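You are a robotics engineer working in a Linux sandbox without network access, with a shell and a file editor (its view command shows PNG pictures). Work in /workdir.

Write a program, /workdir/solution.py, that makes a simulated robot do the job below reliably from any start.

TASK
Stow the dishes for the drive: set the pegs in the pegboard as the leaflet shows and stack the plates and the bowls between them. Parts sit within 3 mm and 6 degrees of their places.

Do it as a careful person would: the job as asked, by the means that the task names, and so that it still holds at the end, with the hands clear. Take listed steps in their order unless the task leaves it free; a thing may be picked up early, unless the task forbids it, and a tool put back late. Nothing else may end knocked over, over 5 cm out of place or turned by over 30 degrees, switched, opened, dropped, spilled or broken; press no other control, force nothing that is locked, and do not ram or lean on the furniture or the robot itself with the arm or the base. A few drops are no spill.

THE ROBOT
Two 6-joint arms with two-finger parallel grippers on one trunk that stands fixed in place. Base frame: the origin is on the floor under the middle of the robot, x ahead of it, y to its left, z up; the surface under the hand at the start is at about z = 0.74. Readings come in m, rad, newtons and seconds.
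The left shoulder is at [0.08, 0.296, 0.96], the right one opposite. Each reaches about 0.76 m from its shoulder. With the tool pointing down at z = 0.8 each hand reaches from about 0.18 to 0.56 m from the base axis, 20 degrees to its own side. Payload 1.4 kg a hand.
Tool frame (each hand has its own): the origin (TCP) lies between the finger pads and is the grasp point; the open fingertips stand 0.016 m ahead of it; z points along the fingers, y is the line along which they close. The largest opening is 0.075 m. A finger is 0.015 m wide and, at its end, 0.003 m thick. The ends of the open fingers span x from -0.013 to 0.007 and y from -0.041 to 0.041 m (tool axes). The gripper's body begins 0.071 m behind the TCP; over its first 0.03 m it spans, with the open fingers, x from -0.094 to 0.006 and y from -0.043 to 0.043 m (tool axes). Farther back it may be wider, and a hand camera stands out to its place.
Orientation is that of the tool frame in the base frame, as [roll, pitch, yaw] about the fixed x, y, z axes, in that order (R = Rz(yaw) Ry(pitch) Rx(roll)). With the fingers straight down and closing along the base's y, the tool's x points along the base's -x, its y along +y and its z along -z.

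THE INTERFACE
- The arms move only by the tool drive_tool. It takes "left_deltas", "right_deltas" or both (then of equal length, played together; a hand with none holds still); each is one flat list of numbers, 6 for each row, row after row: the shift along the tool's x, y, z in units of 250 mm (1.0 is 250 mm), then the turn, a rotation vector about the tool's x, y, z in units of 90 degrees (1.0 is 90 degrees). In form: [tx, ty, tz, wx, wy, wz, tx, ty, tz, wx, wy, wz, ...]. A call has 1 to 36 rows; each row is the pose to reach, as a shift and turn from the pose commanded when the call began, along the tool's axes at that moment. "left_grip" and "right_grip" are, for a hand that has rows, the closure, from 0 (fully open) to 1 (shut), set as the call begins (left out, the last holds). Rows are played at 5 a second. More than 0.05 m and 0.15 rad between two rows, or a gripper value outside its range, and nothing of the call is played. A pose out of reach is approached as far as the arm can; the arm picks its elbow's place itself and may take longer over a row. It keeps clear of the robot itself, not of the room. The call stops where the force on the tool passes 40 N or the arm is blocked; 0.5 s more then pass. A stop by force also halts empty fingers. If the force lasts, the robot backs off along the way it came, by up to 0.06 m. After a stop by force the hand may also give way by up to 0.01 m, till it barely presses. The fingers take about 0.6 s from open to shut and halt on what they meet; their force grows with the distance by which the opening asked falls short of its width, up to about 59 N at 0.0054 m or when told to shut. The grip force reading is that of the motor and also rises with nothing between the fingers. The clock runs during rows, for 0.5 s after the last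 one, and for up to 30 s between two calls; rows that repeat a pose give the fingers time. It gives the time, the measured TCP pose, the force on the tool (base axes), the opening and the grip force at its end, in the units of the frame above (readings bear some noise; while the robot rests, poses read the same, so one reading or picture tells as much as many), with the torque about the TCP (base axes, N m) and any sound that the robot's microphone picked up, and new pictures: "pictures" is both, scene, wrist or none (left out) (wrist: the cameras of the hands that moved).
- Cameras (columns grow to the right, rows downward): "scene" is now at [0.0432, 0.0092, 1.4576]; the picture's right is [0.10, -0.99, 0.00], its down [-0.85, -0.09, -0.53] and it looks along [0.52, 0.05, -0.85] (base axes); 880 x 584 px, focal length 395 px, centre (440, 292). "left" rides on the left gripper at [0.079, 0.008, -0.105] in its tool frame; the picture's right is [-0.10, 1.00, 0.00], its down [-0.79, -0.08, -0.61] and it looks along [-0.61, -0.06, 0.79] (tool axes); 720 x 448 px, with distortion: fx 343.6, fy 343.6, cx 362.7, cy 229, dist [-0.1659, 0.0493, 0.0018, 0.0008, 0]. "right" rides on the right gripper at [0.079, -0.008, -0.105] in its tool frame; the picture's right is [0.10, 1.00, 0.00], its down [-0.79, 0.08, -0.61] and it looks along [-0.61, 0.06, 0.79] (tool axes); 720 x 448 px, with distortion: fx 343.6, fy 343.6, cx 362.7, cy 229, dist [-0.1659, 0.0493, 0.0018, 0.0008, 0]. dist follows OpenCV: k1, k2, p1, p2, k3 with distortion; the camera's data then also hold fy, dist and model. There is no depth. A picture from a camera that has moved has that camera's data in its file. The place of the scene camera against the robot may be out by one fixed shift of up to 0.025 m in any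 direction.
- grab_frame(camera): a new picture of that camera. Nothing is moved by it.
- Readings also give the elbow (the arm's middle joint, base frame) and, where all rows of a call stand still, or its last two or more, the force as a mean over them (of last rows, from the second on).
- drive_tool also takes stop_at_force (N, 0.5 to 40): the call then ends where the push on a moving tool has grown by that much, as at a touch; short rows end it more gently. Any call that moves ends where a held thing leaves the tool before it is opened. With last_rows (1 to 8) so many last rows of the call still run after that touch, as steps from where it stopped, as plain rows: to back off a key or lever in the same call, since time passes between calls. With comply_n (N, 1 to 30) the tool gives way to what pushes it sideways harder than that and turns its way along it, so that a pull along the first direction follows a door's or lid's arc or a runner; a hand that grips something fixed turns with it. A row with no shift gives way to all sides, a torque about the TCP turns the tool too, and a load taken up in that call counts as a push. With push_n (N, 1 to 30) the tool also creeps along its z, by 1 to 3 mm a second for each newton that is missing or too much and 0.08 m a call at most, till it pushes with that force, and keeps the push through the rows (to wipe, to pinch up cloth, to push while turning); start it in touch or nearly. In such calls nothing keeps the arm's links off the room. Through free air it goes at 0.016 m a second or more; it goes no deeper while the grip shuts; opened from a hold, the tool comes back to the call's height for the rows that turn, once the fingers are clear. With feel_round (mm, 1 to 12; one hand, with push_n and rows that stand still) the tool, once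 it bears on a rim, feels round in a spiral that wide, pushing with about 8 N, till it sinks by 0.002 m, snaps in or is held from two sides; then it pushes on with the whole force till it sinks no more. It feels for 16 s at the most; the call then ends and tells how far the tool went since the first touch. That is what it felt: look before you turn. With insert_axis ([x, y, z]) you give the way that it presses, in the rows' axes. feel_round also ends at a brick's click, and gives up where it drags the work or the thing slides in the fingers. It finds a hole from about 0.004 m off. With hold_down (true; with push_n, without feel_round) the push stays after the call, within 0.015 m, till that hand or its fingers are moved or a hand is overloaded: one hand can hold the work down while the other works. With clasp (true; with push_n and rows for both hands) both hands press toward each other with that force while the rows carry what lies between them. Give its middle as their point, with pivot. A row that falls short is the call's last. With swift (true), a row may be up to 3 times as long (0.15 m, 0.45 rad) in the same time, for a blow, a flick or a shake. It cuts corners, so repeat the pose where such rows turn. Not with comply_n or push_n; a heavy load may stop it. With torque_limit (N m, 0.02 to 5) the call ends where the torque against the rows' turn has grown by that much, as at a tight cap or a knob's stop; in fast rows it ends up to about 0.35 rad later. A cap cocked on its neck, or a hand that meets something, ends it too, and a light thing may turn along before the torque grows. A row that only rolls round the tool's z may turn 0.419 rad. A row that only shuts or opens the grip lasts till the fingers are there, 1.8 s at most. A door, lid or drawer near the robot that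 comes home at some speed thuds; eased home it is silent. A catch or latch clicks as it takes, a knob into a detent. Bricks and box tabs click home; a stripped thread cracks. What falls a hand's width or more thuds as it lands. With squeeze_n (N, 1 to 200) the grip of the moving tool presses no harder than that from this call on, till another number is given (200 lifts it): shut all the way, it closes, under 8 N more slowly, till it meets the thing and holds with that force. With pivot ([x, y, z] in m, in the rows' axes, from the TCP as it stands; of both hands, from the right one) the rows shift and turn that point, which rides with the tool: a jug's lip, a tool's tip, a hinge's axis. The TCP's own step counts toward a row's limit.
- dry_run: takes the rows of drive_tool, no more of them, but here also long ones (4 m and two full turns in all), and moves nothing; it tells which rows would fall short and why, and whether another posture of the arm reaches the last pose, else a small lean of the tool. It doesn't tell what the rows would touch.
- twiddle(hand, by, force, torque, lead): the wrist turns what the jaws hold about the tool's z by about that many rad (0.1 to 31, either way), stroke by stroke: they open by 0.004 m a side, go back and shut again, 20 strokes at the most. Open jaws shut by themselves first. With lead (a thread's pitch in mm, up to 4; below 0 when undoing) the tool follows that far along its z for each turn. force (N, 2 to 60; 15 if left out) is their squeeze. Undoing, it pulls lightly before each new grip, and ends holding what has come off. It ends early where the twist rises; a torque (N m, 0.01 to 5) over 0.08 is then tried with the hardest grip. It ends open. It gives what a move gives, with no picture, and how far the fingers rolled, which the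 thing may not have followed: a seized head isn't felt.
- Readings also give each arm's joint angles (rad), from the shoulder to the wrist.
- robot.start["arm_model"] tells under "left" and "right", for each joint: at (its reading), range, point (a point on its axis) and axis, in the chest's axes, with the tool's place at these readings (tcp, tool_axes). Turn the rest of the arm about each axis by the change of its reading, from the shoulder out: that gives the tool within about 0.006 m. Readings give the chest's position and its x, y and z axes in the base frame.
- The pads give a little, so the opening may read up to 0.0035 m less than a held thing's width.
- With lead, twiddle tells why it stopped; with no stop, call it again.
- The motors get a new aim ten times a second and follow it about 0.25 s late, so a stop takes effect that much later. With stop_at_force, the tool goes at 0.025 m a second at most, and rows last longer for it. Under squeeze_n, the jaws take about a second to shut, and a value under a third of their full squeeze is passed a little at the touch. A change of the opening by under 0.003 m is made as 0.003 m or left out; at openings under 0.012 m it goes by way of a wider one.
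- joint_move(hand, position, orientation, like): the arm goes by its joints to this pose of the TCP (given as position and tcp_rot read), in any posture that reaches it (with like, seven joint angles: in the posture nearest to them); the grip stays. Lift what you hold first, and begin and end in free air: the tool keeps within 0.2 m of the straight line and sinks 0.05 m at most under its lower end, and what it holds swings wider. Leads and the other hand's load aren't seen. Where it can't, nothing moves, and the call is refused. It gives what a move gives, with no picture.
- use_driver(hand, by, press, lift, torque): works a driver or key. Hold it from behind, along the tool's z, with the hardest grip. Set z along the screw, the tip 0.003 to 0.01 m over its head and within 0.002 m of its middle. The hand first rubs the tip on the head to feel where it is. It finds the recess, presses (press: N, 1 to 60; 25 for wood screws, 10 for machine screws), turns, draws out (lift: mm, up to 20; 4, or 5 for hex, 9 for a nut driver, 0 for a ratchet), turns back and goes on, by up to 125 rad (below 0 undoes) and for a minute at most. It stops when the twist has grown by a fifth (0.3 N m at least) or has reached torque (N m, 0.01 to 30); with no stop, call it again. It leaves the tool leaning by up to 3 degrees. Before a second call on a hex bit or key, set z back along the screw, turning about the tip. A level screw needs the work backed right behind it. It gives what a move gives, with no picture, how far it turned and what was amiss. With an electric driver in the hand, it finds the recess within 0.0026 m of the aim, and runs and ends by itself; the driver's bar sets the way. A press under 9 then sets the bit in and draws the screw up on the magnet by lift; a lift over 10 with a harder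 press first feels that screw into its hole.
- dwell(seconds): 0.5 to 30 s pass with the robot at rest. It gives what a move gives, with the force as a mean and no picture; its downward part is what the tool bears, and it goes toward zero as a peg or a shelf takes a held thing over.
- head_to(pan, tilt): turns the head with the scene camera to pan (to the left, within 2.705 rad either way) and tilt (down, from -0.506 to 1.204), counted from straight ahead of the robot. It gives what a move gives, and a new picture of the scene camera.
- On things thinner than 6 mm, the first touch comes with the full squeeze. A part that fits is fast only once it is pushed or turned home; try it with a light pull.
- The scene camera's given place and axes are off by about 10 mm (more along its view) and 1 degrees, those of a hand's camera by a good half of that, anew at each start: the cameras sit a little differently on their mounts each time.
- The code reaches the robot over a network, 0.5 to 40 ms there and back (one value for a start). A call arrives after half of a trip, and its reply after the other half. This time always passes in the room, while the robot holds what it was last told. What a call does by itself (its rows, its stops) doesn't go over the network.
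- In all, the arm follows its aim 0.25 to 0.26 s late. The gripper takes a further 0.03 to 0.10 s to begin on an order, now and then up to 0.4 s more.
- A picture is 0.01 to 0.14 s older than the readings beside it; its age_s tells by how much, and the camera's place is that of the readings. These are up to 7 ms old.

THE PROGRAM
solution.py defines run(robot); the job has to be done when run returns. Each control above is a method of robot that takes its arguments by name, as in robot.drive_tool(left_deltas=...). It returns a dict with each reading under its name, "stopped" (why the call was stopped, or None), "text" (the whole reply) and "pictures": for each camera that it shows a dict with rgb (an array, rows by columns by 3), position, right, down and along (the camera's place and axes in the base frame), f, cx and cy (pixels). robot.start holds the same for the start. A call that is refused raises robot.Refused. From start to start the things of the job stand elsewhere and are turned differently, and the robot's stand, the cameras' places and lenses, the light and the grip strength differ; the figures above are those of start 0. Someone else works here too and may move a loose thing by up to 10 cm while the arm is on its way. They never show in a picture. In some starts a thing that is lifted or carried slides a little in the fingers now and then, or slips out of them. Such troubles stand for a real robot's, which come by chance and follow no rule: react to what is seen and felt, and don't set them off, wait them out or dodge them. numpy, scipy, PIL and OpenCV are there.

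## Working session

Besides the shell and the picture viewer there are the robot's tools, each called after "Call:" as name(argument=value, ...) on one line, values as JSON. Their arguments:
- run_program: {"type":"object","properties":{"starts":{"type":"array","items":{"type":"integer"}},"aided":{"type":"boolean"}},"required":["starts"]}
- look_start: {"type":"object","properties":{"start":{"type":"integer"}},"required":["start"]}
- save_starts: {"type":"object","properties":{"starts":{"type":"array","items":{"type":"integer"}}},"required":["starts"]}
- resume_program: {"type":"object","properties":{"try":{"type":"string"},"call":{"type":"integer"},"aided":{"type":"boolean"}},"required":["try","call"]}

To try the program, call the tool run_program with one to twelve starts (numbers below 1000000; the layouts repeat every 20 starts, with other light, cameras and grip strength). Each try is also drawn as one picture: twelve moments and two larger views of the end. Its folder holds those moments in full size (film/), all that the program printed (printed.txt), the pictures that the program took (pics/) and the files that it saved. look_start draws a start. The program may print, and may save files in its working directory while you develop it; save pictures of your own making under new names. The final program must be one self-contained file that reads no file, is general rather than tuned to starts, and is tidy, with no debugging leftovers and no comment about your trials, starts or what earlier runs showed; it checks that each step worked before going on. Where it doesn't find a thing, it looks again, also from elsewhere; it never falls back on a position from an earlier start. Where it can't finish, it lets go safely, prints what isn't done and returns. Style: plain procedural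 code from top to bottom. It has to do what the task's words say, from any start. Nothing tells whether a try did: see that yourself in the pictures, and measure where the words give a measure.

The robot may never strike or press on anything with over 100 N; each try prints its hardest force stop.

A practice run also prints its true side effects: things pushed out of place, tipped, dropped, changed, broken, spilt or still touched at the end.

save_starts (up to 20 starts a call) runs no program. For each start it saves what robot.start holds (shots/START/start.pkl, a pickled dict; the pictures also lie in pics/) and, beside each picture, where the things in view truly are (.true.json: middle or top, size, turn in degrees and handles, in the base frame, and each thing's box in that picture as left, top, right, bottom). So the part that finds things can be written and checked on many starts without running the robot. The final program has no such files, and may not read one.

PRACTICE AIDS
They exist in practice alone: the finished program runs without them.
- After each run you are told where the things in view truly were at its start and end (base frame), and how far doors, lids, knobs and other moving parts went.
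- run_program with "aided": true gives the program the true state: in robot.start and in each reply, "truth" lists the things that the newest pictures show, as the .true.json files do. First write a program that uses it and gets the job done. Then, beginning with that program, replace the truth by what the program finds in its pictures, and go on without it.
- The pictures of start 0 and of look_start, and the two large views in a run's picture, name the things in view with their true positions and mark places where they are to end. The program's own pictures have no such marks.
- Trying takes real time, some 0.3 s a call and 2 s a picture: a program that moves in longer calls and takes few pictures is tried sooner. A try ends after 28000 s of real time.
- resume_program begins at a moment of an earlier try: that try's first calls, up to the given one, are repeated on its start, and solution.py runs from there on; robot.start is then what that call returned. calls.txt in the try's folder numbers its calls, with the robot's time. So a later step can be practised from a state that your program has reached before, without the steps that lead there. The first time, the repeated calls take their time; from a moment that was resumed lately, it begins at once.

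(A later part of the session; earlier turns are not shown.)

```bash
cd /workdir; cat src/15_motion.py src/20_cameras.py src/25_board.py
```

```text
# ---------------------------------------------------------------- motion

def play(arm, aims, rest=2, opening=None):
    """Send aims for the joints as rows. arm["lag"] keeps how far the joints trail their aims."""
    name, origin = arm["name"], invert(forward(arm, arm["q"] + arm["lag"])[0])
    rows = [np.eye(4)]
    for aim in aims:
        last, pose = rows[-1], origin @ forward(arm, aim)[0]
        gap = pose_error(pose, last)
        count = int(max(np.linalg.norm(gap[:3]) / 0.048, np.linalg.norm(gap[3:]) / 0.145)) + 1
        rows += [between(last, pose, (k + 1) / count) for k in range(count)]
    rows += [rows[-1]] * rest
    grip = {} if opening is None else {name + "_grip": float(1 - opening / FULL_OPENING)}
    arm["parked"] = False
    for first in range(1, len(rows), 36):
        part = [invert(rows[first - 1]) @ row for row in rows[first:first + 36]]
        deltas = [np.r_[row[:3, 3] / 0.25, turn_vector(row[:3, :3]) / (np.pi / 2)] for row in part]
        reply = arm["robot"].drive_tool(**{name + "_deltas": np.ravel(deltas).tolist()}, **grip)
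        read_arm(arm, reply)
        if reply["stopped"] or "out of reach" in reply["text"]:
            arm["lag"] = np.zeros(6)
            raise Trouble(f"the {name} arm was held up ({reply['stopped'] or 'out of reach'})")
    arm["lag"] = aims[-1] - arm["q"]


def drive(arm, path, rest=2, opening=None):
    """Follow joint angles, with each joint's aim led by the dead band of its friction, which is learnt on the way."""
    before = arm["lag"]
    aims, last, lag, run_up = [], arm["q"], before, np.zeros(6)
    for q in path:
        step = q - last
        moves = np.abs(step) > 0.0005
        run_up = np.where(moves & (step * run_up < 0), 0.0, run_up) + step
        lag = np.where(moves, arm["band"] * np.sign(step), lag)
        aims.append(q + lag)
        last = q
    play(arm, aims, rest, opening)
    way = np.sign(run_up)
    short = (last - arm["q"]) * way
    slid = (np.abs(run_up) > 0.01) & (np.abs(run_up) - short > 0.003) & (np.abs(short) < 0.025)
    turned = slid & (before * way < -0.9 * arm["band"])
    arm["band"] = np.clip(arm["band"] + turned * 0.15 * short, 0.6 * DEAD_BAND, 1.8 * DEAD_BAND)
    arm["lag"] = np.where(slid, arm["band"] * way, arm["lag"])


def swing(arm, start, end, share):
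    """A pose between two others, on an arc round the arm's base."""
    angles = azimuth(arm, start), azimuth(arm, end)
    axis = frame(arm_base(arm))
    ends = [spin(-angle) @ invert(axis) @ pose for angle, pose in zip(angles, (start, end))]
    return axis @ spin(angles[0] + share * (angles[1] - angles[0])) @ between(*ends, share)


def move(arm, *legs, rest=2, opening=None):
    """Go through legs of (pose, metres per row)."""
    q, pose, path = arm["q"], tool_pose(arm), []
    for goal, stride in legs:
        gap = pose_error(goal, pose)
        count = int(max(np.linalg.norm(gap[:3]) / stride, np.linalg.norm(gap[3:]) / (3.5 * stride))) + 1
        for k in range(count):
            q, miss = inverse(arm, swing(arm, pose, goal, (k + 1) / count), q)
            path.append(q)
        if miss > 0.02:
            raise Trouble(f"a pose is out of the {arm['name']} arm's reach")
        pose = goal
    drive(arm, path, rest, opening)


def settle(arm, point, target, within, tries=4, hold_height=False):
    """Creep with the shoulder and the wrist until a point of the tool is at the target.

    With hold_height the shoulder waits, and the turn of it that would take the point there is returned.
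    """
    used = [1, 3, 4]
    for attempt in range(tries + 1):
        place, jacobian = point_jacobian(arm, point)
        step = np.zeros(6)
        step[used] = np.linalg.solve(jacobian[:, used], target - place)
        moves = np.abs(step) * np.linalg.norm(jacobian, axis=0) > within * np.array([1, 1.5, 1, 1, 1, 1])
        moves[1] &= not hold_height
        if attempt == tries or not moves.any():
            return step[1]
        way = np.sign(step)
        lag = np.where(moves, way * np.maximum(arm["lag"] * way, 0.85 * arm["band"]), np.clip(arm["lag"], -arm["band"] / 2, arm["band"] / 2))
        play(arm, [arm["q"] + lag + moves * np.clip(step, -0.08, 0.08)])


def pressing_lag(arm, point, force):
    """How far the aims must lead for a point of the tool to push with a force."""
    torque = point_jacobian(arm, point)[1].T @ force
    return torque / STIFFNESS + arm["band"] * np.sign(torque) * [0, 1, 1, 0, 0, 0]


def set_fingers(arm, opening):
    play(arm, [arm["q"] + np.clip(arm["lag"], -arm["band"] / 2, arm["band"] / 2)], rest=4, opening=opening)


# ---------------------------------------------------------------- cameras

def camera_pose(picture):
    return frame(picture["position"], tidy_rotation(np.c_[picture["right"], picture["down"], picture["along"]]))


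def make_view(picture, pose, gains):
    lens = np.array([[picture["f"], 0, picture["cx"]], [0, picture.get("fy", picture["f"]), picture["cy"]], [0, 0, 1]])
    rgb = cv2.GaussianBlur((picture["rgb"] * gains).astype(np.float32), (0, 0), 0.6)
    bend = np.array(picture.get("dist", np.zeros(5)), float)
    return {"rgb": rgb, "classes": classify(rgb), "lens": lens, "bend": bend, "pose": pose}


def hand_view(arm):
    picture = arm["robot"].grab_frame(camera=arm["name"])["pictures"][arm["name"]]
    return make_view(picture, tool_pose(arm) @ nudge(arm["errors"][6:12]) @ arm["mount"], arm["gains"])


def project(view, points):
    """Pixels of points; those behind the camera land far outside the picture."""
    local = apply(invert(view["pose"]), points)
    flat = local[..., :2] / np.maximum(local[..., 2:], 1e-3)
    x, y = np.moveaxis(np.clip(flat, -5, 5), -1, 0)
    k1, k2, p1, p2, k3 = view["bend"]
    r2 = x * x + y * y
    gain = 1 + r2 * (k1 + r2 * (k2 + r2 * k3))
    u = x * gain + 2 * p1 * x * y + p2 * (r2 + 2 * x * x)
    v = y * gain + 2 * p2 * x * y + p1 * (r2 + 2 * y * y)
    return np.stack([u, v], -1) * np.diag(view["lens"])[:2] + view["lens"][:2, 2]


def rays(view, pixels):
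    pixels = np.asarray(pixels, float).reshape(-1, 1, 2)
    flat = cv2.undistortPointsIter(pixels, view["lens"], view["bend"], None, None, (cv2.TERM_CRITERIA_COUNT, 20, 0))
    return np.c_[flat[:, 0], np.ones(len(flat))] @ view["pose"][:3, :3].T


def on_plane(view, pixels, plane):
    """Where the pixels' rays meet the x-y plane of a frame, in that frame."""
    eye, directions = apply(invert(plane), view["pose"][:3, 3]), rays(view, pixels) @ plane[:3, :3]
    return eye + directions * eye[2] / np.maximum(-directions[:, 2:], 1e-3)


def in_picture(view, pixels, margin=3):
    height, width = view["rgb"].shape[:2]
    return np.all((pixels >= margin) & (pixels <= [width - 1 - margin, height - 1 - margin]), axis=-1)


def sample(image, pixels):
    """Interpolated values of an image at an array of pixels."""
    grid = np.asarray(pixels, np.float32).reshape(-1, pixels.shape[-2], 2)
    values = cv2.remap(image, grid[..., 0], grid[..., 1], cv2.INTER_LINEAR, borderMode=cv2.BORDER_REPLICATE)
    return values.reshape(pixels.shape[:-1] + image.shape[2:])


def classify(rgb):
    """The colour class of white-balanced pixels."""
    red, green, blue = np.moveaxis(rgb + 1, -1, 0)
    warm, yellow = np.log(red / green), np.log(green / blue)
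    lush = yellow - 1.6 * warm
    tests = [(warm < -0.25) & (green > 22), (warm > 0.55) & (red > 85), (warm > 0.22) & (lush < -0.1) & (red < 125),
             (warm > 0.13) & (yellow > 0.28) & (red > 70), (lush > 0.11) & (green > 40), red < 88, warm < 0.2]
    return np.select(tests, [TEAL, ORANGE, BROWN, WOOD, TABLE, DARK, WHITE], OTHER).astype(np.uint8)


def classes_at(view, points):
    """The colour classes in which points show; OTHER outside the picture."""
    pixels = project(view, points)
    inside = in_picture(view, pixels)
    columns, rows = np.moveaxis(np.round(pixels * inside[..., None]).astype(int), -1, 0)
    return np.where(inside, view["classes"][rows, columns], OTHER)


# ---------------------------------------------------------------- the board

def hole_places(nodes):
    nodes = np.asarray(nodes, float)
    return np.concatenate([(nodes - [(ROWS - 1) / 2, (COLUMNS - 1) / 2]) * PITCH, 0 * nodes[..., :1]], -1)


def nearest_nodes(points):
    exact = points[:, :2] / PITCH + [(ROWS - 1) / 2, (COLUMNS - 1) / 2]
    return np.round(exact), np.linalg.norm(exact - np.round(exact), axis=1) * PITCH


def find_holes(view, board):
    """Pixels of the dark spots in wood that would be as large as a hole if they lay at the board's height."""
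    rgb = view["rgb"]
    span = 41 if view["pose"][2, 3] < 1.25 else 11
    ratio = rgb[..., 0] / np.maximum(cv2.morphologyEx(rgb[..., 0], cv2.MORPH_CLOSE, np.ones((span, span))), 1)
    _, labels, boxes, _ = cv2.connectedComponentsWithStats((ratio < (0.55 if span > 11 else 0.7)).astype(np.uint8))
    wood = (rgb[..., 0] > np.maximum(1.35 * rgb[..., 2], 45)) & (np.abs(rgb[..., 1] / (rgb[..., 0] + 1) - 0.775) < 0.175)
    spots = []
    for label, (x, y, width, height, area) in enumerate(boxes):
        corners = np.array([[x, y], [x + width - 1, y + height - 1]])
        if area < 3 or max(width, height) > span or not in_picture(view, corners, 3).all():
            continue
        window = np.s_[y - 3:y + height + 3, x - 3:x + width + 3]
        spot = (labels[window] == label).astype(np.uint8)
        near = cv2.dilate(spot, np.ones((3, 3))) > 0
        ring = (cv2.dilate(spot, np.ones((7, 7))) > 0) & ~near
        if wood[window][ring].mean() < 0.93:
            continue
        red = rgb[window][..., 0]
        darkness = np.clip((0.85 - red / np.median(red[ring])) / 0.4, 0, 1) * near
        moments = cv2.moments(darkness.astype(np.float32))
        if moments["m00"] > 1.5:
            spots.append([x - 3 + moments["m10"] / moments["m00"], y - 3 + moments["m01"] / moments["m00"], moments["m00"]])
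    if not spots:
        return np.zeros((0, 2))
    spots = np.array(spots)
    middle, across, along = (on_plane(view, spots[:, :2] + step, board) for step in ([0, 0], [1, 0], [0, 1]))
    size = np.sqrt(spots[:, 2] * np.abs(np.cross(across - middle, along - middle)[:, 2]) / np.pi) / HOLE_RADIUS
    return spots[(size > 0.7) & (size < 1.35), :2]


def fit_holes(view, pixels, nodes, prior, spread):
    """The board's pose near a prior that best explains the holes, and each hole's error in pixels."""
    def misses(x):
        return project(view, apply(prior @ nudge(x * spread), hole_places(nodes))) - pixels
    x = least_squares(lambda x: np.r_[misses(x).ravel() / 0.3, x], np.zeros(6), loss="soft_l1", max_nfev=30).x
    return prior @ nudge(x * spread), np.linalg.norm(misses(x), axis=1)


def grow_lattice(view, pixels, seed, board, spread):
    """Match holes to an endless grid, outward from one of them."""
    points = on_plane(view, pixels, board)
    board = board @ frame(points[seed] - hole_places(nearest_nodes(points)[0][seed]))
    pose, distance = board, np.linalg.norm(points - points[seed], axis=1)
    for reach, slack in ((1.6, 0.012), (3.0, 0.01), (9.0, 0.008), (9.0, 0.003)):
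        nodes, off = nearest_nodes(on_plane(view, pixels, pose))
        used = (distance < reach * PITCH) & (off < slack)
        if used.sum() < 3:
            return pose, nodes[:0], np.inf
        pose, errors = fit_holes(view, pixels[used], nodes[used], board, spread)
    return pose, nodes[used], np.median(errors)


def find_board(view, board, doubt=0.003, tilt_doubt=0.008):
    """The board's pose as this view shows it and the number of holes that vouch for it, or None."""
    pixels = find_holes(view, board)
    if len(pixels) < 4:
        return None, 0
    points = on_plane(view, pixels, board)
    steps = (points[:, None] - points[None]) @ [1, 1j, 0]
    neighbours = np.abs(np.abs(steps) / PITCH - 1) < 0.2
    if neighbours.sum() >= 12:
        twist = np.angle(np.sum(steps[neighbours] ** 4)) / 4
        board = board @ nudge([0, 0, 0, 0, 0, twist * (abs(twist) > 0.05)])
    spread = np.array([doubt, doubt, 0.4 * tilt_doubt, tilt_doubt, tilt_doubt, 3 * doubt])
    seeds = np.argsort(-neighbours.sum(1), kind="stable")[:6:2]
    pose, nodes, error = max((grow_lattice(view, pixels, seed, board, spread) for seed in seeds), key=lambda fit: len(fit[1]))
    if len(nodes) < 4 or error > 0.6:
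        return None, 0
    inside = hole_places(np.mgrid[:ROWS, :COLUMNS].reshape(2, -1).T)
    beside = hole_places([(row, column) for row in range(ROWS) for column in (-1.2, COLUMNS + 0.2)]
                         + [(row, column) for row in (-1.4, ROWS + 0.2) for column in range(COLUMNS)])
    choices = []
    for shift in np.mgrid[-9:10, -9:10].reshape(2, -1).T:
        count = np.all((nodes >= shift) & (nodes < shift + [ROWS, COLUMNS]), axis=1).sum()
        if count < 0.5 * len(nodes):
            continue
        option = pose @ frame(np.r_[shift * PITCH, 0])
        astray = np.sum(classes_at(view, apply(option, inside)) == TABLE) + np.sum(classes_at(view, apply(option, beside)) == WOOD)
        choices.append((count - astray - 30 * np.linalg.norm(option[:2, 3] - board[:2, 3]), count, option))
    if not choices:
        return None, 0
    _, count, pose = max(choices, key=lambda choice: choice[0])
    return pose, count


def level(pose, height):
    return frame([pose[0, 3], pose[1, 3], height], turn(heading(pose) * UP))


def white_balance(view, board):
    """The gains that give the board's wood its usual colour."""
    pixels = project(view, apply(board, hole_places(np.mgrid[:ROWS - 1, :COLUMNS - 1].reshape(2, -1).T + 0.5)))
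    colours = sample(view["rgb"], pixels)[in_picture(view, pixels)]
    return WOOD_RGB / np.median(colours[colours[:, 0] > 0.7 * np.percentile(colours[:, 0], 80)], axis=0)


def node_pose(board, node, height=0.0):
    return board @ frame(hole_places(node) + height * UP)
```

```bash
cd /workdir; cat src/30_shapes.py src/40_plan.py
```

```text
# ---------------------------------------------------------------- pegs and dishes in pictures

def peg_body(kind):
    length = PEG_LENGTH[kind]
    return np.r_[circle(PEG_RADIUS), circle(PEG_RADIUS, length - 0.007), circle(0.0086, length - 0.0031), circle(0.005, length)]


def across(view, pose, points, reach):
    """Pixels of a closed line on a body, its outward normals, and the picture's colours along them."""
    pixels = project(view, apply(pose, points))
    normals = unit((np.roll(pixels, -1, 0) - np.roll(pixels, 1, 0)) @ [[0, -1], [1, 0]])
    normals *= np.sign(np.sum(normals * (pixels - pixels.mean(0))))
    steps = np.arange(-2 * reach, 2 * reach + 1) / 2
    return pixels, normals, steps, sample(view["rgb"], pixels[:, None] + steps[:, None] * normals[:, None])


def best_steps(score, steps):
    """Where each row of scores peaks, finer than a step, and how high."""
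    rows, best = np.arange(len(score)), np.clip(score.argmax(1), 1, len(steps) - 2)
    before, peak, after = (score[rows, best + k] for k in (-1, 0, 1))
    return steps[best] + np.clip(0.25 * (after - before) / np.maximum(2 * peak - before - after, 1e-6), -0.5, 0.5), peak


def trace_peg(view, pose, kind, reach):
    """Points on a peg's outline, the normals there, the edges that the picture shows for them and their weights."""
    body = peg_body(kind)
    local = apply(invert(view["pose"]) @ pose, body)
    flat = (local[:, :2] / local[:, 2:]).astype(np.float32)
    hull = cv2.convexHull(flat, returnPoints=False)[:, 0]
    hull = np.r_[hull, hull[0]]
    run = np.r_[0, np.cumsum(np.linalg.norm(np.diff(flat[hull], axis=0), axis=1))]
    points = np.transpose([np.interp(np.arange(120) * run[-1] / 120, run, axis) for axis in body[hull].T])
    pixels, normals, steps, colours = across(view, pose, points, reach + 4)
    own = (classify(colours) == COLOUR[kind]).astype(float)
    change = np.linalg.norm(colours[:, 9:-7] - colours[:, 7:-9], axis=2)
    inside, outside = (own[:, :-16] + own[:, 3:-13]) / 2, (own[:, 13:-3] + own[:, 16:]) / 2
    steps = steps[8:-8]
    gate = cv2.blur(inside * (1 - 0.8 * outside), (7, 1)) * np.exp(-0.5 * (steps / reach) ** 2)
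    rows, best = np.arange(len(gate)), (change * gate).argmax(1)
    near = np.abs(steps - steps[best, None]) <= 1.5
    light = colours ** 2
    offsets = best_steps(np.linalg.norm(light[:, 9:-7] - light[:, 7:-9], axis=2) * near, steps)[0]
    weights = np.clip(change[rows, best] / 20, 0, 1) * (gate[rows, best] > 0.3) * in_picture(view, pixels)
    return points, normals, pixels + offsets[:, None] * normals, weights


def trace_rim(view, pose, kind, reach):
    """As trace_peg, for the white line round a dish."""
    points = circle(DISH[kind]["radius"], count=120)
    pixels, normals, steps, colours = across(view, pose, points, reach + 6)
    blue, own = colours.min(2), cv2.dilate((classify(colours) == COLOUR[kind]).astype(np.uint8), np.ones((1, 5)))
    ridge = cv2.blur(blue, (3, 1))[:, 12:-12] - np.maximum(blue[:, 4:-20], blue[:, 20:-4])
    steps = steps[12:-12]
    gate = np.maximum(own[:, 3:-21], 0.7 * own[:, 21:-3]) * np.exp(-0.5 * (steps / reach) ** 2)
    rows, best = np.arange(len(gate)), (ridge * gate).argmax(1)
    crest = np.clip(blue[:, 12:-12] - (blue[rows, best + 12] - 0.6 * ridge[rows, best])[:, None], 1e-6, None)
    crest *= np.abs(steps - steps[best, None]) <= 3
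    offsets = crest @ steps / crest.sum(1)
    weights = np.clip((ridge * (gate > 0))[rows, best] / 30, 0, 1) * in_picture(view, pixels)
    return points, normals, pixels + offsets[:, None] * normals, weights


def fit_body(view, kind, start, prior, spread, reaches=(8, 4, 2, 2)):
    """Refine a body's pose from its edges. Returns the pose and the share of its outline that agrees."""
    trace = trace_peg if kind in PEG_LENGTH else trace_rim
    pose = start
    for reach in reaches:
        points, normals, edges, weights = trace(view, pose, kind, reach)

        def misses(pose):
            return np.sum((project(view, apply(pose, points)) - edges) * normals, axis=1)

        for softness in (1.0, 0.5, 0.25):
            miss, off = misses(pose), pose_error(invert(prior) @ pose, np.eye(4))
            slopes = np.transpose([misses(prior @ nudge(off + 1e-5 * step)) - miss for step in np.eye(6)]) / 1e-5 * spread
            trust = weights / (1 + (miss / (softness * reach)) ** 2) ** 2
            step = np.linalg.solve(slopes.T @ (trust[:, None] * slopes) + np.eye(6), -slopes.T @ (trust * miss) - off / spread)
            pose = prior @ nudge(off + step * spread)
    return pose, np.mean((np.abs(misses(pose)) < 1) & (weights > 0.25))


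def peg_scores(view, kind, feet, axes):
    """How well pegs with these shoulders and axes would fill patches of their colour, and no more."""
    feet, axes = np.broadcast_arrays(feet[:, None], axes[..., None, :])
    sight = unit(feet + 0.02 * axes - view["pose"][:3, 3])
    side = unit(np.cross(axes, sight))
    along = np.cross(sight, side)

    def share(marks):
        run, wide, beyond = np.array(marks).T[..., None]
        points = feet + (0.003 + run * (PEG_LENGTH[kind] - 0.011)) * axes + PEG_RADIUS * (wide * side + beyond * along)
        return np.mean(classes_at(view, points) == COLOUR[kind], axis=1)

    runs = np.linspace(0, 1, 4)
    inside = [(run, wide, 0) for run in runs for wide in (-0.6, 0, 0.6)] + 3 * [(0, 0, -0.45), (1, 0, 0.55)]
    outside = [(run, wide, 0) for run in runs for wide in (-1.45, 1.45)] + 3 * [(0, 0, -1.4), (1, 0, 1.45)]
    return share(inside) - share(outside)


def dish_scores(view, kind, centres):
    """How well level dishes with their rims round these centres would fill patches of their colour, and no more."""
    def share(*radii):
        ring = np.concatenate([circle(radius * DISH[kind]["radius"], count=16) for radius in radii])
        return np.mean(classes_at(view, centres[:, None] + ring) == COLOUR[kind], axis=1)
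    return share(0.4, 0.7, 0.88) - share(1.12, 1.3)


def find_upright(view, kind, middle, reach):
    """Poses of the upright things of a kind within reach of a point at their own height, the likeliest first."""
    step = 0.002 if kind in PEG_LENGTH else 0.004
    places = middle + np.mgrid[-reach[0]:reach[0]:step, -reach[1]:reach[1]:step, :1].reshape(3, -1).T
    if kind in PEG_LENGTH:
        places = places[classes_at(view, places + PEG_LENGTH[kind] / 2 * UP) == COLOUR[kind]]
        scores, width = peg_scores(view, kind, places, UP), 2 * PEG_RADIUS
    else:
        places = places[np.any(classes_at(view, places[:, None] + circle(0.025, count=4)) == COLOUR[kind], axis=1)]
        scores, width = dish_scores(view, kind, places), 1.5 * DISH[kind]["radius"]
    found, reaches = [], (8, 4, 2, 2) if view["pose"][2, 3] < 1.25 else (3, 2, 1)
    while len(scores) and scores.max() > 0.4 and len(found) < 12:
        distance = np.linalg.norm(places - places[scores.argmax()], axis=1)
        guess = frame(places[(distance < width / 3) & (scores > scores.max() - 0.05)].mean(0))
        pose, agreement = fit_body(view, kind, guess, guess, np.array([0.01, 0.01, 0.002, 0.01, 0.01, 1e-4]), reaches)
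        found.append((scores.max() + agreement, agreement, pose))
        scores[distance < width] = 0
    return [pose for _, agreement, pose in sorted(found, key=lambda find: -find[0]) if agreement > 0.35]


# ---------------------------------------------------------------- planning

def hand_points(opening):
    """The hand as balls (x, y, z, radius) in the tool frame."""
    balls = [(0.087, 0, -0.117, 0.024), (0.05, 0, -0.117, 0.018), (0.01, 0, -0.117, 0.02)]
    balls += [(-0.044, 0, z, 0.04) for z in (-0.11, -0.14, -0.17, -0.2)]
    balls += [(x, y, z, 0.006) for x in np.linspace(-0.09, 0.003, 6) for y in np.linspace(-0.048, 0.048, 6) for z in (-0.072, -0.1)]
    for z in (0.016, 0.008, 0.0, -0.01, -0.02, -0.03, -0.04, -0.055):
        edge = np.interp(-z, [-0.016, 0.04, 0.055], [-0.008, -0.06, -0.094])
        thickness = np.interp(-z, [-0.016, 0.005, 0.015, 0.055], [0.003, 0.006, 0.01, 0.025])
        balls += [(x, side * (opening / 2 + out), z, 0) for side in (-1, 1) for out in (0, thickness)
                  for x in np.linspace(edge, 0.005, int(2 + (0.005 - edge) / 0.014))]
    return np.array(balls)


def thing_points(kind):
    """A peg or a dish as balls in its own frame."""
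    if kind in PEG_LENGTH:
        return np.array([(0, 0, z, PEG_RADIUS) for z in np.linspace(0, PEG_LENGTH[kind] - PEG_RADIUS, 5)])
    dish = DISH[kind]
    foot = dish["radius"] - (dish["height"] - 0.008) * np.tan(dish["slope"])
    points = np.r_[circle(dish["radius"], 0, 24), circle(foot, -dish["height"], 24), circle(foot / 2, -dish["height"], 8)]
    return np.c_[points, np.zeros(len(points))]


def stack_pose(kit, kind, layer, board=None):
    height = DISH[kind]["height"] + layer * DISH[kind]["nesting"]
    return node_pose(kit["board"] if board is None else board, STACK_NODE[kind], height)


def obstacles(kit, without=None, stacks=True):
    """What stands about, as upright cylinders (x, y, radius, top)."""
    things = [(thing["kind"], thing["pose"]) for thing in kit["loose"] if thing is not without]
    things += [(kind, node_pose(kit["board"], node)) for node, kind in kit["pegs"].items()]
    things += [(kind, stack_pose(kit, kind, count - 1)) for kind, count in kit["stacked"].items() if count and stacks]
    cylinders = [(*kit["board"][:2, 3], 0, 0)]
    for kind, pose in things:
        if kind in PEG_LENGTH:
            ends = apply(pose, [[0, 0, 0.005], [0, 0, PEG_LENGTH[kind] - 0.014]])
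            cylinders += [(x, y, PEG_RADIUS, z + PEG_RADIUS) for x, y, z in ends]
        else:
            cylinders.append((*pose[:2, 3], DISH[kind]["radius"], pose[2, 3] + DISH[kind]["radius"] * np.sin(lean(pose))))
    return np.array(cylinders)


def clearance(pose, balls, cylinders):
    points = apply(pose, balls[:, :3])[:, None]
    beside = np.hypot(points[..., 0] - cylinders[:, 0], points[..., 1] - cylinders[:, 1]) - cylinders[:, 2]
    above = points[..., 2] - cylinders[:, 3]
    gaps = np.hypot(np.maximum(beside, 0), np.maximum(above, 0)) + np.minimum(np.maximum(beside, above), 0)
    return (gaps.min(1) - balls[:, 3]).min()


def strain(arm, pose):
    """How awkward a pose of the tool is for the arm; infinite where it cannot take it."""
    wrist = apply(pose, [-0.044, 0, -0.166]) - arm_base(arm)
    axes = turn(-np.arctan2(wrist[1], wrist[0]) * UP) @ pose[:3, :3]
    dip, sway = np.arctan2(-axes[2, 2], axes[0, 2]), np.arcsin(axes[1, 2])
    roll = np.arctan2(axes[1, 0], axes[1, 1])
    out, rise = np.hypot(*wrist[:2]) - 0.02 - 0.074 * np.cos(dip), wrist[2] + 0.074 * np.sin(dip)
    stretch = np.hypot(out, rise)
    camera = np.hypot(*(apply(pose, [0.087, 0, -0.117]) - arm_base(arm))[:2])
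    if stretch > 0.512 or abs(sway) > 1.2 or abs(roll) > 1.9 or camera < 0.15 or out < 0.08:
        return np.inf
    bend = dip + np.arctan2(rise, out) - np.arccos(stretch / 0.516) + 0.24
    if abs(bend) > 1.43:
        return np.inf
    near_limits = np.maximum([(stretch - 0.48) / 0.018, (0.19 - camera) / 0.02, (bend - 1.25) / 0.12, (abs(roll) - 1.6) / 0.2], 0)
    return near_limits @ near_limits + (sway / 0.6) ** 2 + (roll / 2) ** 2


def grips(kind):
    """Ways to hold a thing: its pose in the tool frame, the hand's shape as it comes in, and a cost."""
    found = []
    if kind in PEG_LENGTH:
        opening, depth = (0.03, 0.017) if kind == "short" else (0.032, 0.023)
        for tilt in np.radians(np.arange(5, 60, 5)):
            hand = hand_pose([0, 0, PEG_LENGTH[kind] - depth], 0, tilt) @ frame([0.001, 0, -0.011])
            found.append({"hold": invert(hand), "cost": ((tilt - 0.35) / 0.3) ** 2})
    else:
        opening, dish = 0.02, DISH[kind]
        for side in (-1, 1):
            for tilt in np.radians([0, 10, 20, 30, 40]):
                wall = hand_pose([0, -side * dish["radius"], 0], 0, 0, side * dish["slope"])
                hand = wall @ frame([0, 0, 0.013], turn([0, -tilt, 0])) @ frame([0.001, 0, -0.016])
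                found.append({"hold": invert(hand), "cost": ((tilt - 0.15) / 0.3) ** 2})
    balls = hand_points(opening)
    return [{**grip, "kind": kind, "opening": opening, "balls": balls} for grip in found]


def best_hold(arm, kit, grip, place, cylinders):
    """The cheapest way for a grip to hold a thing at a place: the cost, and the thing's frame turned to suit it."""
    best = np.inf, None
    for yaw in np.arange(0, 2 * np.pi, np.pi / 20):
        pose = place @ spin(yaw) @ invert(grip["hold"])
        cost = strain(arm, pose)
        if cost >= best[0]:
            continue
        points = apply(pose, grip["balls"][:, :3])
        gap = min(clearance(pose, grip["balls"], cylinders), (points[:, 2] - grip["balls"][:, 3]).min() - BOARD_Z + 0.008)
        outside = max(points[:, 0].max() - kit["bounds"][0], points[:, 1].max() - kit["bounds"][1], kit["bounds"][2] - points[:, 1].min(), 0)
        cost += (max(0.009 - gap, 0) / 0.004) ** 2 + (outside / 0.02) ** 2
        if gap > -0.004 and cost < best[0]:
            best = cost, place @ spin(yaw)
    return best


def plan(kit, arms, kind, places):
    """Share the loose things of a kind among the places, and return the first transfer."""
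    things = [thing for thing in kit["loose"] if thing["kind"] == kind]
    ways, at_places = {}, obstacles(kit, stacks=kind in PEG_LENGTH)
    for arm in arms:
        for grip in grips(kind):
            takes = [best_hold(arm, kit, grip, thing["pose"], obstacles(kit, thing)) for thing in things]
            for p, place in enumerate(places):
                put_cost, put = best_hold(arm, kit, grip, place, at_places)
                for t, (take_cost, take) in enumerate(takes):
                    cost = min(grip["cost"] + take_cost + put_cost + 0.5 * arm["parked"], 100)
                    if (t, p) not in ways or cost < ways[t, p]["cost"]:
                        ways[t, p] = {"cost": cost, "arm": arm, "grip": grip, "thing": things[t], "take": take, "put": put, "index": p}
    orders = permutations(range(max(len(things), len(places))))
    shares = [[ways[t, p] for p, t in enumerate(order) if (t, p) in ways] for order in orders]
    share = [way for way in min(shares, key=lambda share: sum(way["cost"] for way in share)) if way["cost"] < 100]
    if not share:
        raise Trouble(f"no {NAME[kind]} was found within reach")
    return share[0]
```

```bash
cd /workdir; cat src/60_calibration.py exp/rec.py dev.py emb.py lay.py mont.py; cat exp/e6.py
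```

```text
# ---------------------------------------------------------------- calibration

def fingertip_places(opening):
    return np.array([FINGERTIP * [1, side, 1] + [0, side * opening / 2, 0] for side in (-1, 1)])


def find_fingertips(arm, views):
    """Pixels of the two open fingertips: the ends of what is dark in all the views."""
    brightest = np.max([view["rgb"][..., 0] for view in views], axis=0)
    tips = []
    for guess in project({**views[0], "pose": arm["mount"]}, fingertip_places(FULL_OPENING)):
        left, top = np.round(guess).astype(int) - 36
        window = cv2.resize(brightest[top:top + 72, left:left + 72], None, fx=4, fy=4, interpolation=cv2.INTER_LINEAR)
        dark, light = np.percentile(window, [3, 50])
        _, labels, boxes, _ = cv2.connectedComponentsWithStats((window < 0.6 * dark + 0.4 * light).astype(np.uint8))
        rows, columns = np.nonzero(labels == 1 + np.argmax(boxes[1:, 4]))
        end = rows < rows.min() + 12
        tips.append([left + (columns[end].mean() - 1.5) / 4, top + (rows.min() - 2) / 4])
    return np.array(tips)


def refit_arm(arm, view):
    """Fit the arm's errors to its sightings of the board and of its own fingertips. Returns the worst miss."""
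    spread = np.r_[[0.03, 0.015, 0.015, 0.035, 0.03, 0.035], [0.005] * 3, [0.008] * 3, [0.01, 0.015, 0.03], [0.02, 0.02, 0.003]]

    def misses(errors):
        mount = nudge(errors[6:12]) @ arm["mount"]
        return np.array([pose_error(true_forward(arm, q, errors)[0] @ mount @ seen, board) * [1, 1, 1, 0.25, 0.25, 0.25]
                         for q, seen, board in arm["sightings"]])

    def residuals(x):
        tips = np.zeros(0)
        if arm["tips"] is not None:
            mount = nudge((x * spread)[6:12]) @ arm["mount"]
            tips = project({**view, "pose": mount}, fingertip_places(FULL_OPENING)) - arm["tips"]
        return np.r_[misses(x * spread).ravel() / 0.001, tips.ravel() / 0.7, x]

    arm["errors"] = least_squares(residuals, arm["errors"] / spread, max_nfev=12).x * spread
    return np.linalg.norm(misses(arm["errors"]), axis=1).max()




# ---- development harness
import pickle, traceback, time as _time
np.set_printoptions(precision=4, suppress=True, linewidth=200)
NOTES = []
class Rec:
    def __init__(s, robot):
        s.r = robot; s.start = robot.start; s.Refused = robot.Refused; s.log = []; s.keep('start', {}, robot.start); s.n = 0
    def keep(s, name, kw, r):
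        r = dict(r); r['pictures'] = {c: {k: v for k, v in p.items() if k != 'rgb'} | {'png': cv2.imencode('.png', np.asarray(p['rgb']), [cv2.IMWRITE_PNG_COMPRESSION, 1])[1]} for c, p in r.get('pictures', {}).items()}
        s.log.append((name, kw, r))
    def __getattr__(s, name):
        def f(**kw):
            t = _time.time(); r = getattr(s.r, name)(**kw); r['real'] = _time.time() - t; s.keep(name, kw, r); s.n += 1; s.last = r; return r
        return f
def note(tag, **kw):
    NOTES.append((len(REC.log) - 1, tag, pickle.loads(pickle.dumps(kw))))
def bare(arm): return {k: v for k, v in arm.items() if k != 'robot'}
def truth(r, name): return [t for t in r['truth'] if t['name'] == name]
def run(robot):
    global REC
    REC = Rec(robot)
    try:
        main(REC)
    except Exception:
        traceback.print_exc(); print(traceback.format_exc()[-700:])
    finally:
        pickle.dump((REC.log, NOTES), open('log.pkl', 'wb'))
import pickle,cv2,numpy as np,glob
from mont import mont
np.set_printoptions(precision=4,suppress=True,linewidth=200)
def load(d):
    log,notes=pickle.load(open(f'runs/{d}/log.pkl','rb'))
    for _,_,r in log:
        for p in r['pictures'].values(): p['rgb']=cv2.imdecode(p.pop('png'),1)
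    return log,notes
def source(): return ''.join(open(f).read() for f in sorted(glob.glob('src/[0-8]*.py')))
import sys,base64
from dev import *
log,notes=load(sys.argv[1]);d=[n for n in notes if n[1]==sys.argv[2]][int(sys.argv[3]) if len(sys.argv)>3 else -1]
print('STATE=pickle.loads(__import__("base64").b64decode(%r))'%base64.b64encode(pickle.dumps(d[2])))
print(d[0],sum(1 for l in log[1:d[0]+1] if l[0]!='grab_frame'),file=sys.stderr)
import json,numpy as np,glob
def things(s):
    out=[]
    for c in('scene','left','right'):
        for t in json.load(open(f'shots/{s}/pics/000_{c}.true.json'))['things']:
            if not any(t['name']==o['name'] and np.allclose(t['centre'],o['centre'],atol=.002) for o in out): out.append(t)
    return out
if __name__=='__main__':
  for s in range(20):
    T=things(s);f=lambda n:[t for t in T if t['name']==n]
    b=f('dish pegboard')[0];pg=f('short peg')+f('tall peg');pg.sort(key=lambda t:-t['centre'][1])
    print(s,'B',b['centre'][:2],b['yaw']+90,'H',pg[0]['centre'][:2],pg[-1]['centre'][:2],len(pg),'P',[t['centre'][:2] for t in f('camping plate')],'W',[t['centre'][:2] for t in f('camping bowl')])
import cv2,numpy as np
def mont(ims,cols,path,scale=1,labels=None):
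    ims=[i.copy() for i in ims]
    H=max(i.shape[0] for i in ims);W=max(i.shape[1] for i in ims)
    out=np.zeros((H*((len(ims)+cols-1)//cols),W*cols,3),np.uint8)
    for k,i in enumerate(ims):
        i=np.ascontiguousarray(i[:,:,::-1]) if i.ndim==3 else cv2.cvtColor(i,cv2.COLOR_GRAY2BGR)
        if labels: cv2.putText(i,str(labels[k]),(5,20),0,.6,(0,255,255),2)
        out[k//cols*H:k//cols*H+i.shape[0],k%cols*W:k%cols*W+i.shape[1]]=i
    if scale!=1: out=cv2.resize(out,None,fx=scale,fy=scale,interpolation=cv2.INTER_AREA if scale<1 else cv2.INTER_CUBIC)
    cv2.imwrite(path,out)

def azimuth(arm, point):
    return np.arctan2(point[1] - arm["points"][0][1], point[0] - arm["points"][0][0])

def look_pose(arm, target, height, yaw, tilt, roll=0.0):
    pose = hand_pose([0, 0, height], yaw, tilt, roll)
    camera = pose @ arm["mount"]
    ray = camera[:3, :3] @ [0, -0.3, 1]
    hit = camera[:3, 3] + ray * (target[2] - camera[2, 3]) / ray[2]
    return shifted(pose, target - hit)

def calibrate(arm, board):
    views = []
    for height, swing, tilt, roll in ((0.95, 0, 0.15, 0), (0.91, 0.8, 0.1, -0.2), (0.89, 0.1, 0.5, 0), (0.9, -0.8, 0.1, 0.2), (0.89, -0.2, -0.05, -0.25)):
        for more in np.arange(0, 0.7, 0.1):
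            pose = look_pose(arm, board[:3, 3], height, azimuth(arm, board[:3, 3]) + swing * arm["side"], tilt + more, roll * arm["side"])
            if inverse(arm, shifted(pose, [0.02, 0, 0]), arm["q"])[1] < 0.001:
                break
        move(arm, pose, rest=6, opening=FULL_OPENING)
        view = hand_view(arm)
        seen, count = find_board(view, board, 0.03, 0.05)
        views.append(view)
        if count >= 10:
            arm["sightings"].append((arm["q"], invert(view["pose"]) @ seen, board))
            print(count, pose_error(seen, board), refit_arm(arm, view))
    arm["tips"] = find_fingertips(arm, views)
    print(refit_arm(arm, view), arm["errors"])

def rep(tag, arm, goal):
    e = pose_error(tool_pose(arm), goal)
    print(REC.n, tag, np.round(e[:3]*1000,1), np.round(np.degrees(e[3:]),1), 'F', arm['force'], 'w', arm['opening'])

def main(robot):
    L, R = make_arm(robot, "left"), make_arm(robot, "right")
    b = truth(robot.start, 'dish pegboard')[0]
    board = frame([*b['centre'][:2], BOARD_Z], turn(np.radians(b['yaw'] + 90) * UP))
    park(R)
    calibrate(L, board)
    note('cal', arm=bare(L), board=board)
    peg = np.array(truth(robot.start, 'short peg')[0]['centre']); peg[2] = 0.786
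    yaw, tilt = np.radians(0), np.radians(25)
    G = hand_pose(peg, yaw, tilt)
    g = shifted(G, [-0.01, 0, 0.05]); move(L, shifted(g, [0, 0, .04]), g, opening=0.04); rep('above', L, g)
    print(settle(L, g)); rep('settled', L, g)
    note('above', arm=bare(L), view=hand_view(L)['pose'])
    move(L, G, stride=0.006); rep('down', L, G)
    print(settle(L, G), L['band']); rep('settled', L, G)
    note('at', arm=bare(L), view=hand_view(L)['pose'])
    r = drive(L, [L['q']], opening=0, rest=5); rep('shut', L, G); print(r['text'][-300:])
    note('shut', arm=bare(L), view=hand_view(L)['pose'])
    for dz in (0.006, 0.015, 0.07):
        g = shifted(G, [0, 0, dz]); r = move(L, g, stride=0.004 if dz < .02 else .015); rep('lift', L, g)
    note('lifted', arm=bare(L), view=hand_view(L)['pose'])
    hole = apply(board, hole_places([3, 7]))
    H = hand_pose(hole + [0, 0, 0.030 + 0.02], yaw, tilt)
    move(L, shifted(H, [0, 0, .05]), H, rest=4); rep('over hole', L, H)
    print(settle(L, H), L['band']); rep('settled', L, H)
    v = hand_view(L); seen, n = find_board(v, board); print(n, pose_error(seen, board))
    note('over', arm=bare(L), view=v['pose'], seen=seen)
    r = robot.drive_tool(left_deltas=[0.]*6, pictures='both')
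    print(truth(r, 'short peg'), truth(r, 'dish pegboard'), hole)
```

```bash
cd /workdir; ls exp runs tmp; cat a10.py; python3 lay.py; nproc; ls runs/010; tail -n 60 exp/e9.py 2>/dev/null
```

```text
exp:
base.py
e1.py
e2.py
e3.py
e4.py
e5.py
e6.py
e7.py
e8.py
rec.py

runs:
002_start1
003_start0
004_start0
005_start0
005_start1
005_start11
005_start13
006_start0
007_start1
008_start0
009_start0
010_start0

tmp:
a.png
b.png
bowl.pkl
cal.pkl
m0.png
m12.png
m16.png
m4.png
m8.png
plate.pkl
views.pkl
from dev import *
exec(source())
import lay,time,sys
class R:pass
def setup(s):
    rb=R();rb.start=pickle.load(open(f'shots/{s}/start.pkl','rb'));arms=[make_arm(rb,n) for n in('left','right')];T=lay.things(s)
    b=[t for t in T if t['name']=='dish pegboard'][0];B=frame([*b['centre'][:2],.754],turn(np.radians(b['yaw']+90)*UP))
    kit={'board':B,'pegs':{},'stacked':{'plate':0,'bowl':0},'loose':[]}
    for k in COLOUR:
        z=HOLDER_Z if k in PEG_LENGTH else TABLE_Z+DISH[k]['height']
        kit['loose']+=[{'kind':k,'pose':frame([*t['centre'][:2],z])} for t in T if k in t['name']]
    P=np.array([t['pose'][:2,3] for t in kit['loose']]);kit['bounds']=(B[0,3]+.18,P[:,1].max()+.1,P[:,1].min()-.06)
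    return kit,arms
def desc(w,kit):
    a=w['arm'];g=w['grip'];o=''
    for P,cy in((w['take'],obstacles(kit,w['thing'])),(w['put'],obstacles(kit,stacks=g['kind'] in PEG_LENGTH))):
        T=P@invert(g['hold']);q,m=inverse(a,T,np.array([0,.5,1.5,.8,1.57,0]))
        o+=' y%d c%d e%.1f%s'%(np.degrees(np.arctan2(-T[1,0],-T[0,0])),1000*clearance(T,g['balls'],cy),q[2],'!' if m>.001 else '')
    return '%s t%d %.0f'%(a['name'][0],np.degrees(np.arcsin(abs(T[2,0]))),w['cost'])+o
if __name__=='__main__':
  for s in map(int,sys.argv[1:]):
    kit,arms=setup(s);t0=time.time();print('start',s)
    for k in COLOUR:
        out=[]
        try:
          for n in range(4 if k in PEG_LENGTH else DISH[k]['count']):
            nodes=[x for x in PEG_NODES.get(k,[]) if x not in kit['pegs']]
            w=plan(kit,arms,k,[node_pose(kit['board'],x) for x in nodes] or [stack_pose(kit,k,n)]);out.append(desc(w,kit))
            kit['loose']=[t for t in kit['loose'] if t is not w['thing']]
            if nodes: kit['pegs'][nodes[w['index']]]=k
            else: kit['stacked'][k]+=1
        except Trouble as e: out.append(str(e))
        print('  ',' | '.join(out))
    print(time.time()-t0)
0 B [0.53, 0.131] 1.0 H [0.362, 0.232] [0.373, -0.047] 8 P [[0.411, 0.399], [0.584, 0.402]] W [[0.385, -0.168], [0.542, -0.254], [0.589, -0.129]]
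1 B [0.552, -0.03] -1.0 H [0.386, 0.086] [0.349, -0.192] 8 P [[0.404, 0.231], [0.596, 0.268]] W [[0.376, -0.312], [0.578, -0.414], [0.519, -0.28]]
2 B [0.501, 0.124] -3.0 H [0.359, 0.263] [0.353, -0.017] 8 P [[0.347, 0.437], [0.547, 0.438]] W [[0.342, -0.127], [0.418, -0.272], [0.487, -0.114]]
3 B [0.547, -0.046] 2.0 H [0.386, 0.088] [0.364, -0.191] 8 P [[0.399, 0.246], [0.677, 0.231]] W [[0.379, -0.308], [0.517, -0.42], [0.576, -0.286]]
4 B [0.578, 0.104] -1.0 H [0.387, 0.233] [0.377, -0.047] 8 P [[0.423, 0.377], [0.615, 0.408]] W [[0.383, -0.145], [0.519, -0.262], [0.56, -0.136]]
5 B [0.624, 0.168] -7.0 H [0.47, 0.295] [0.427, 0.018] 8 P [[0.479, 0.48], [0.684, 0.474]] W [[0.442, -0.077], [0.583, -0.226], [0.598, -0.08]]
6 B [0.582, 0.03] -4.0 H [0.42, 0.175] [0.421, -0.105] 8 P [[0.433, 0.342], [0.63, 0.306]] W [[0.384, -0.275], [0.595, -0.354], [0.555, -0.226]]
7 B [0.521, 0.137] -1.0 H [0.35, 0.256] [0.37, -0.023] 8 P [[0.379, 0.413], [0.63, 0.4]] W [[0.331, -0.157], [0.505, -0.283], [0.495, -0.133]]
8 B [0.59, -0.025] -2.0 H [0.377, 0.127] [0.389, -0.152] 8 P [[0.389, 0.247], [0.59, 0.313]] W [[0.382, -0.305], [0.529, -0.41], [0.577, -0.276]]
9 B [0.518, -0.025] -1.0 H [0.327, 0.125] [0.35, -0.154] 8 P [[0.351, 0.278], [0.552, 0.272]] W [[0.404, -0.267], [0.44, -0.422], [0.543, -0.267]]
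10 B [0.676, 0.056] 6.0 H [0.495, 0.224] [0.452, -0.053] 8 P [[0.521, 0.377], [0.727, 0.383]] W [[0.471, -0.194], [0.649, -0.322], [0.692, -0.193]]
11 B [0.532, 0.033] 4.0 H [0.361, 0.139] [0.338, -0.14] 8 P [[0.379, 0.326], [0.584, 0.306]] W [[0.326, -0.26], [0.48, -0.385], [0.581, -0.229]]
12 B [0.588, -0.045] 5.0 H [0.345, 0.087] [0.343, -0.193] 8 P [[0.407, 0.259], [0.623, 0.262]] W [[0.404, -0.285], [0.385, -0.43], [0.598, -0.306]]
13 B [0.468, 0.076] -1.0 H [0.333, 0.192] [0.333, -0.088] 8 P [[0.318, 0.371], [0.506, 0.366]] W [[0.338, -0.183], [0.39, -0.332], [0.556, -0.209]]
14 B [0.568, 0.118] -1.0 H [0.358, 0.25] [0.392, -0.028] 8 P [[0.422, 0.456], [0.6, 0.395]] W [[0.393, -0.126], [0.46, -0.272], [0.648, -0.14]]
15 B [0.475, 0.01] 2.0 H [0.33, 0.139] [0.314, -0.14] 8 P [[0.371, 0.332], [0.597, 0.276]] W [[0.42, -0.251], [0.369, -0.387], [0.545, -0.235]]
16 B [0.534, -0.043] 4.0 H [0.386, 0.083] [0.373, -0.196] 8 P [[0.402, 0.269], [0.599, 0.227]] W [[0.41, -0.289], [0.504, -0.429], [0.602, -0.286]]
17 B [0.52, 0.117] -9.0 H [0.31, 0.235] [0.352, -0.042] 8 P [[0.349, 0.415], [0.551, 0.433]] W [[0.378, -0.139], [0.548, -0.282], [0.572, -0.134]]
18 B [0.456, 0.174] 10.0 H [0.246, 0.32] [0.265, 0.04] 8 P [[0.318, 0.495], [0.503, 0.493]] W [[0.291, -0.075], [0.326, -0.228], [0.497, -0.088]]
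19 B [0.621, 0.085] -5.0 H [0.402, 0.233] [0.451, -0.043] 8 P [[0.457, 0.358], [0.643, 0.361]] W [[0.503, -0.189], [0.557, -0.34], [0.663, -0.193]]
2ls: cannot access 'runs/010': No such file or directory
```

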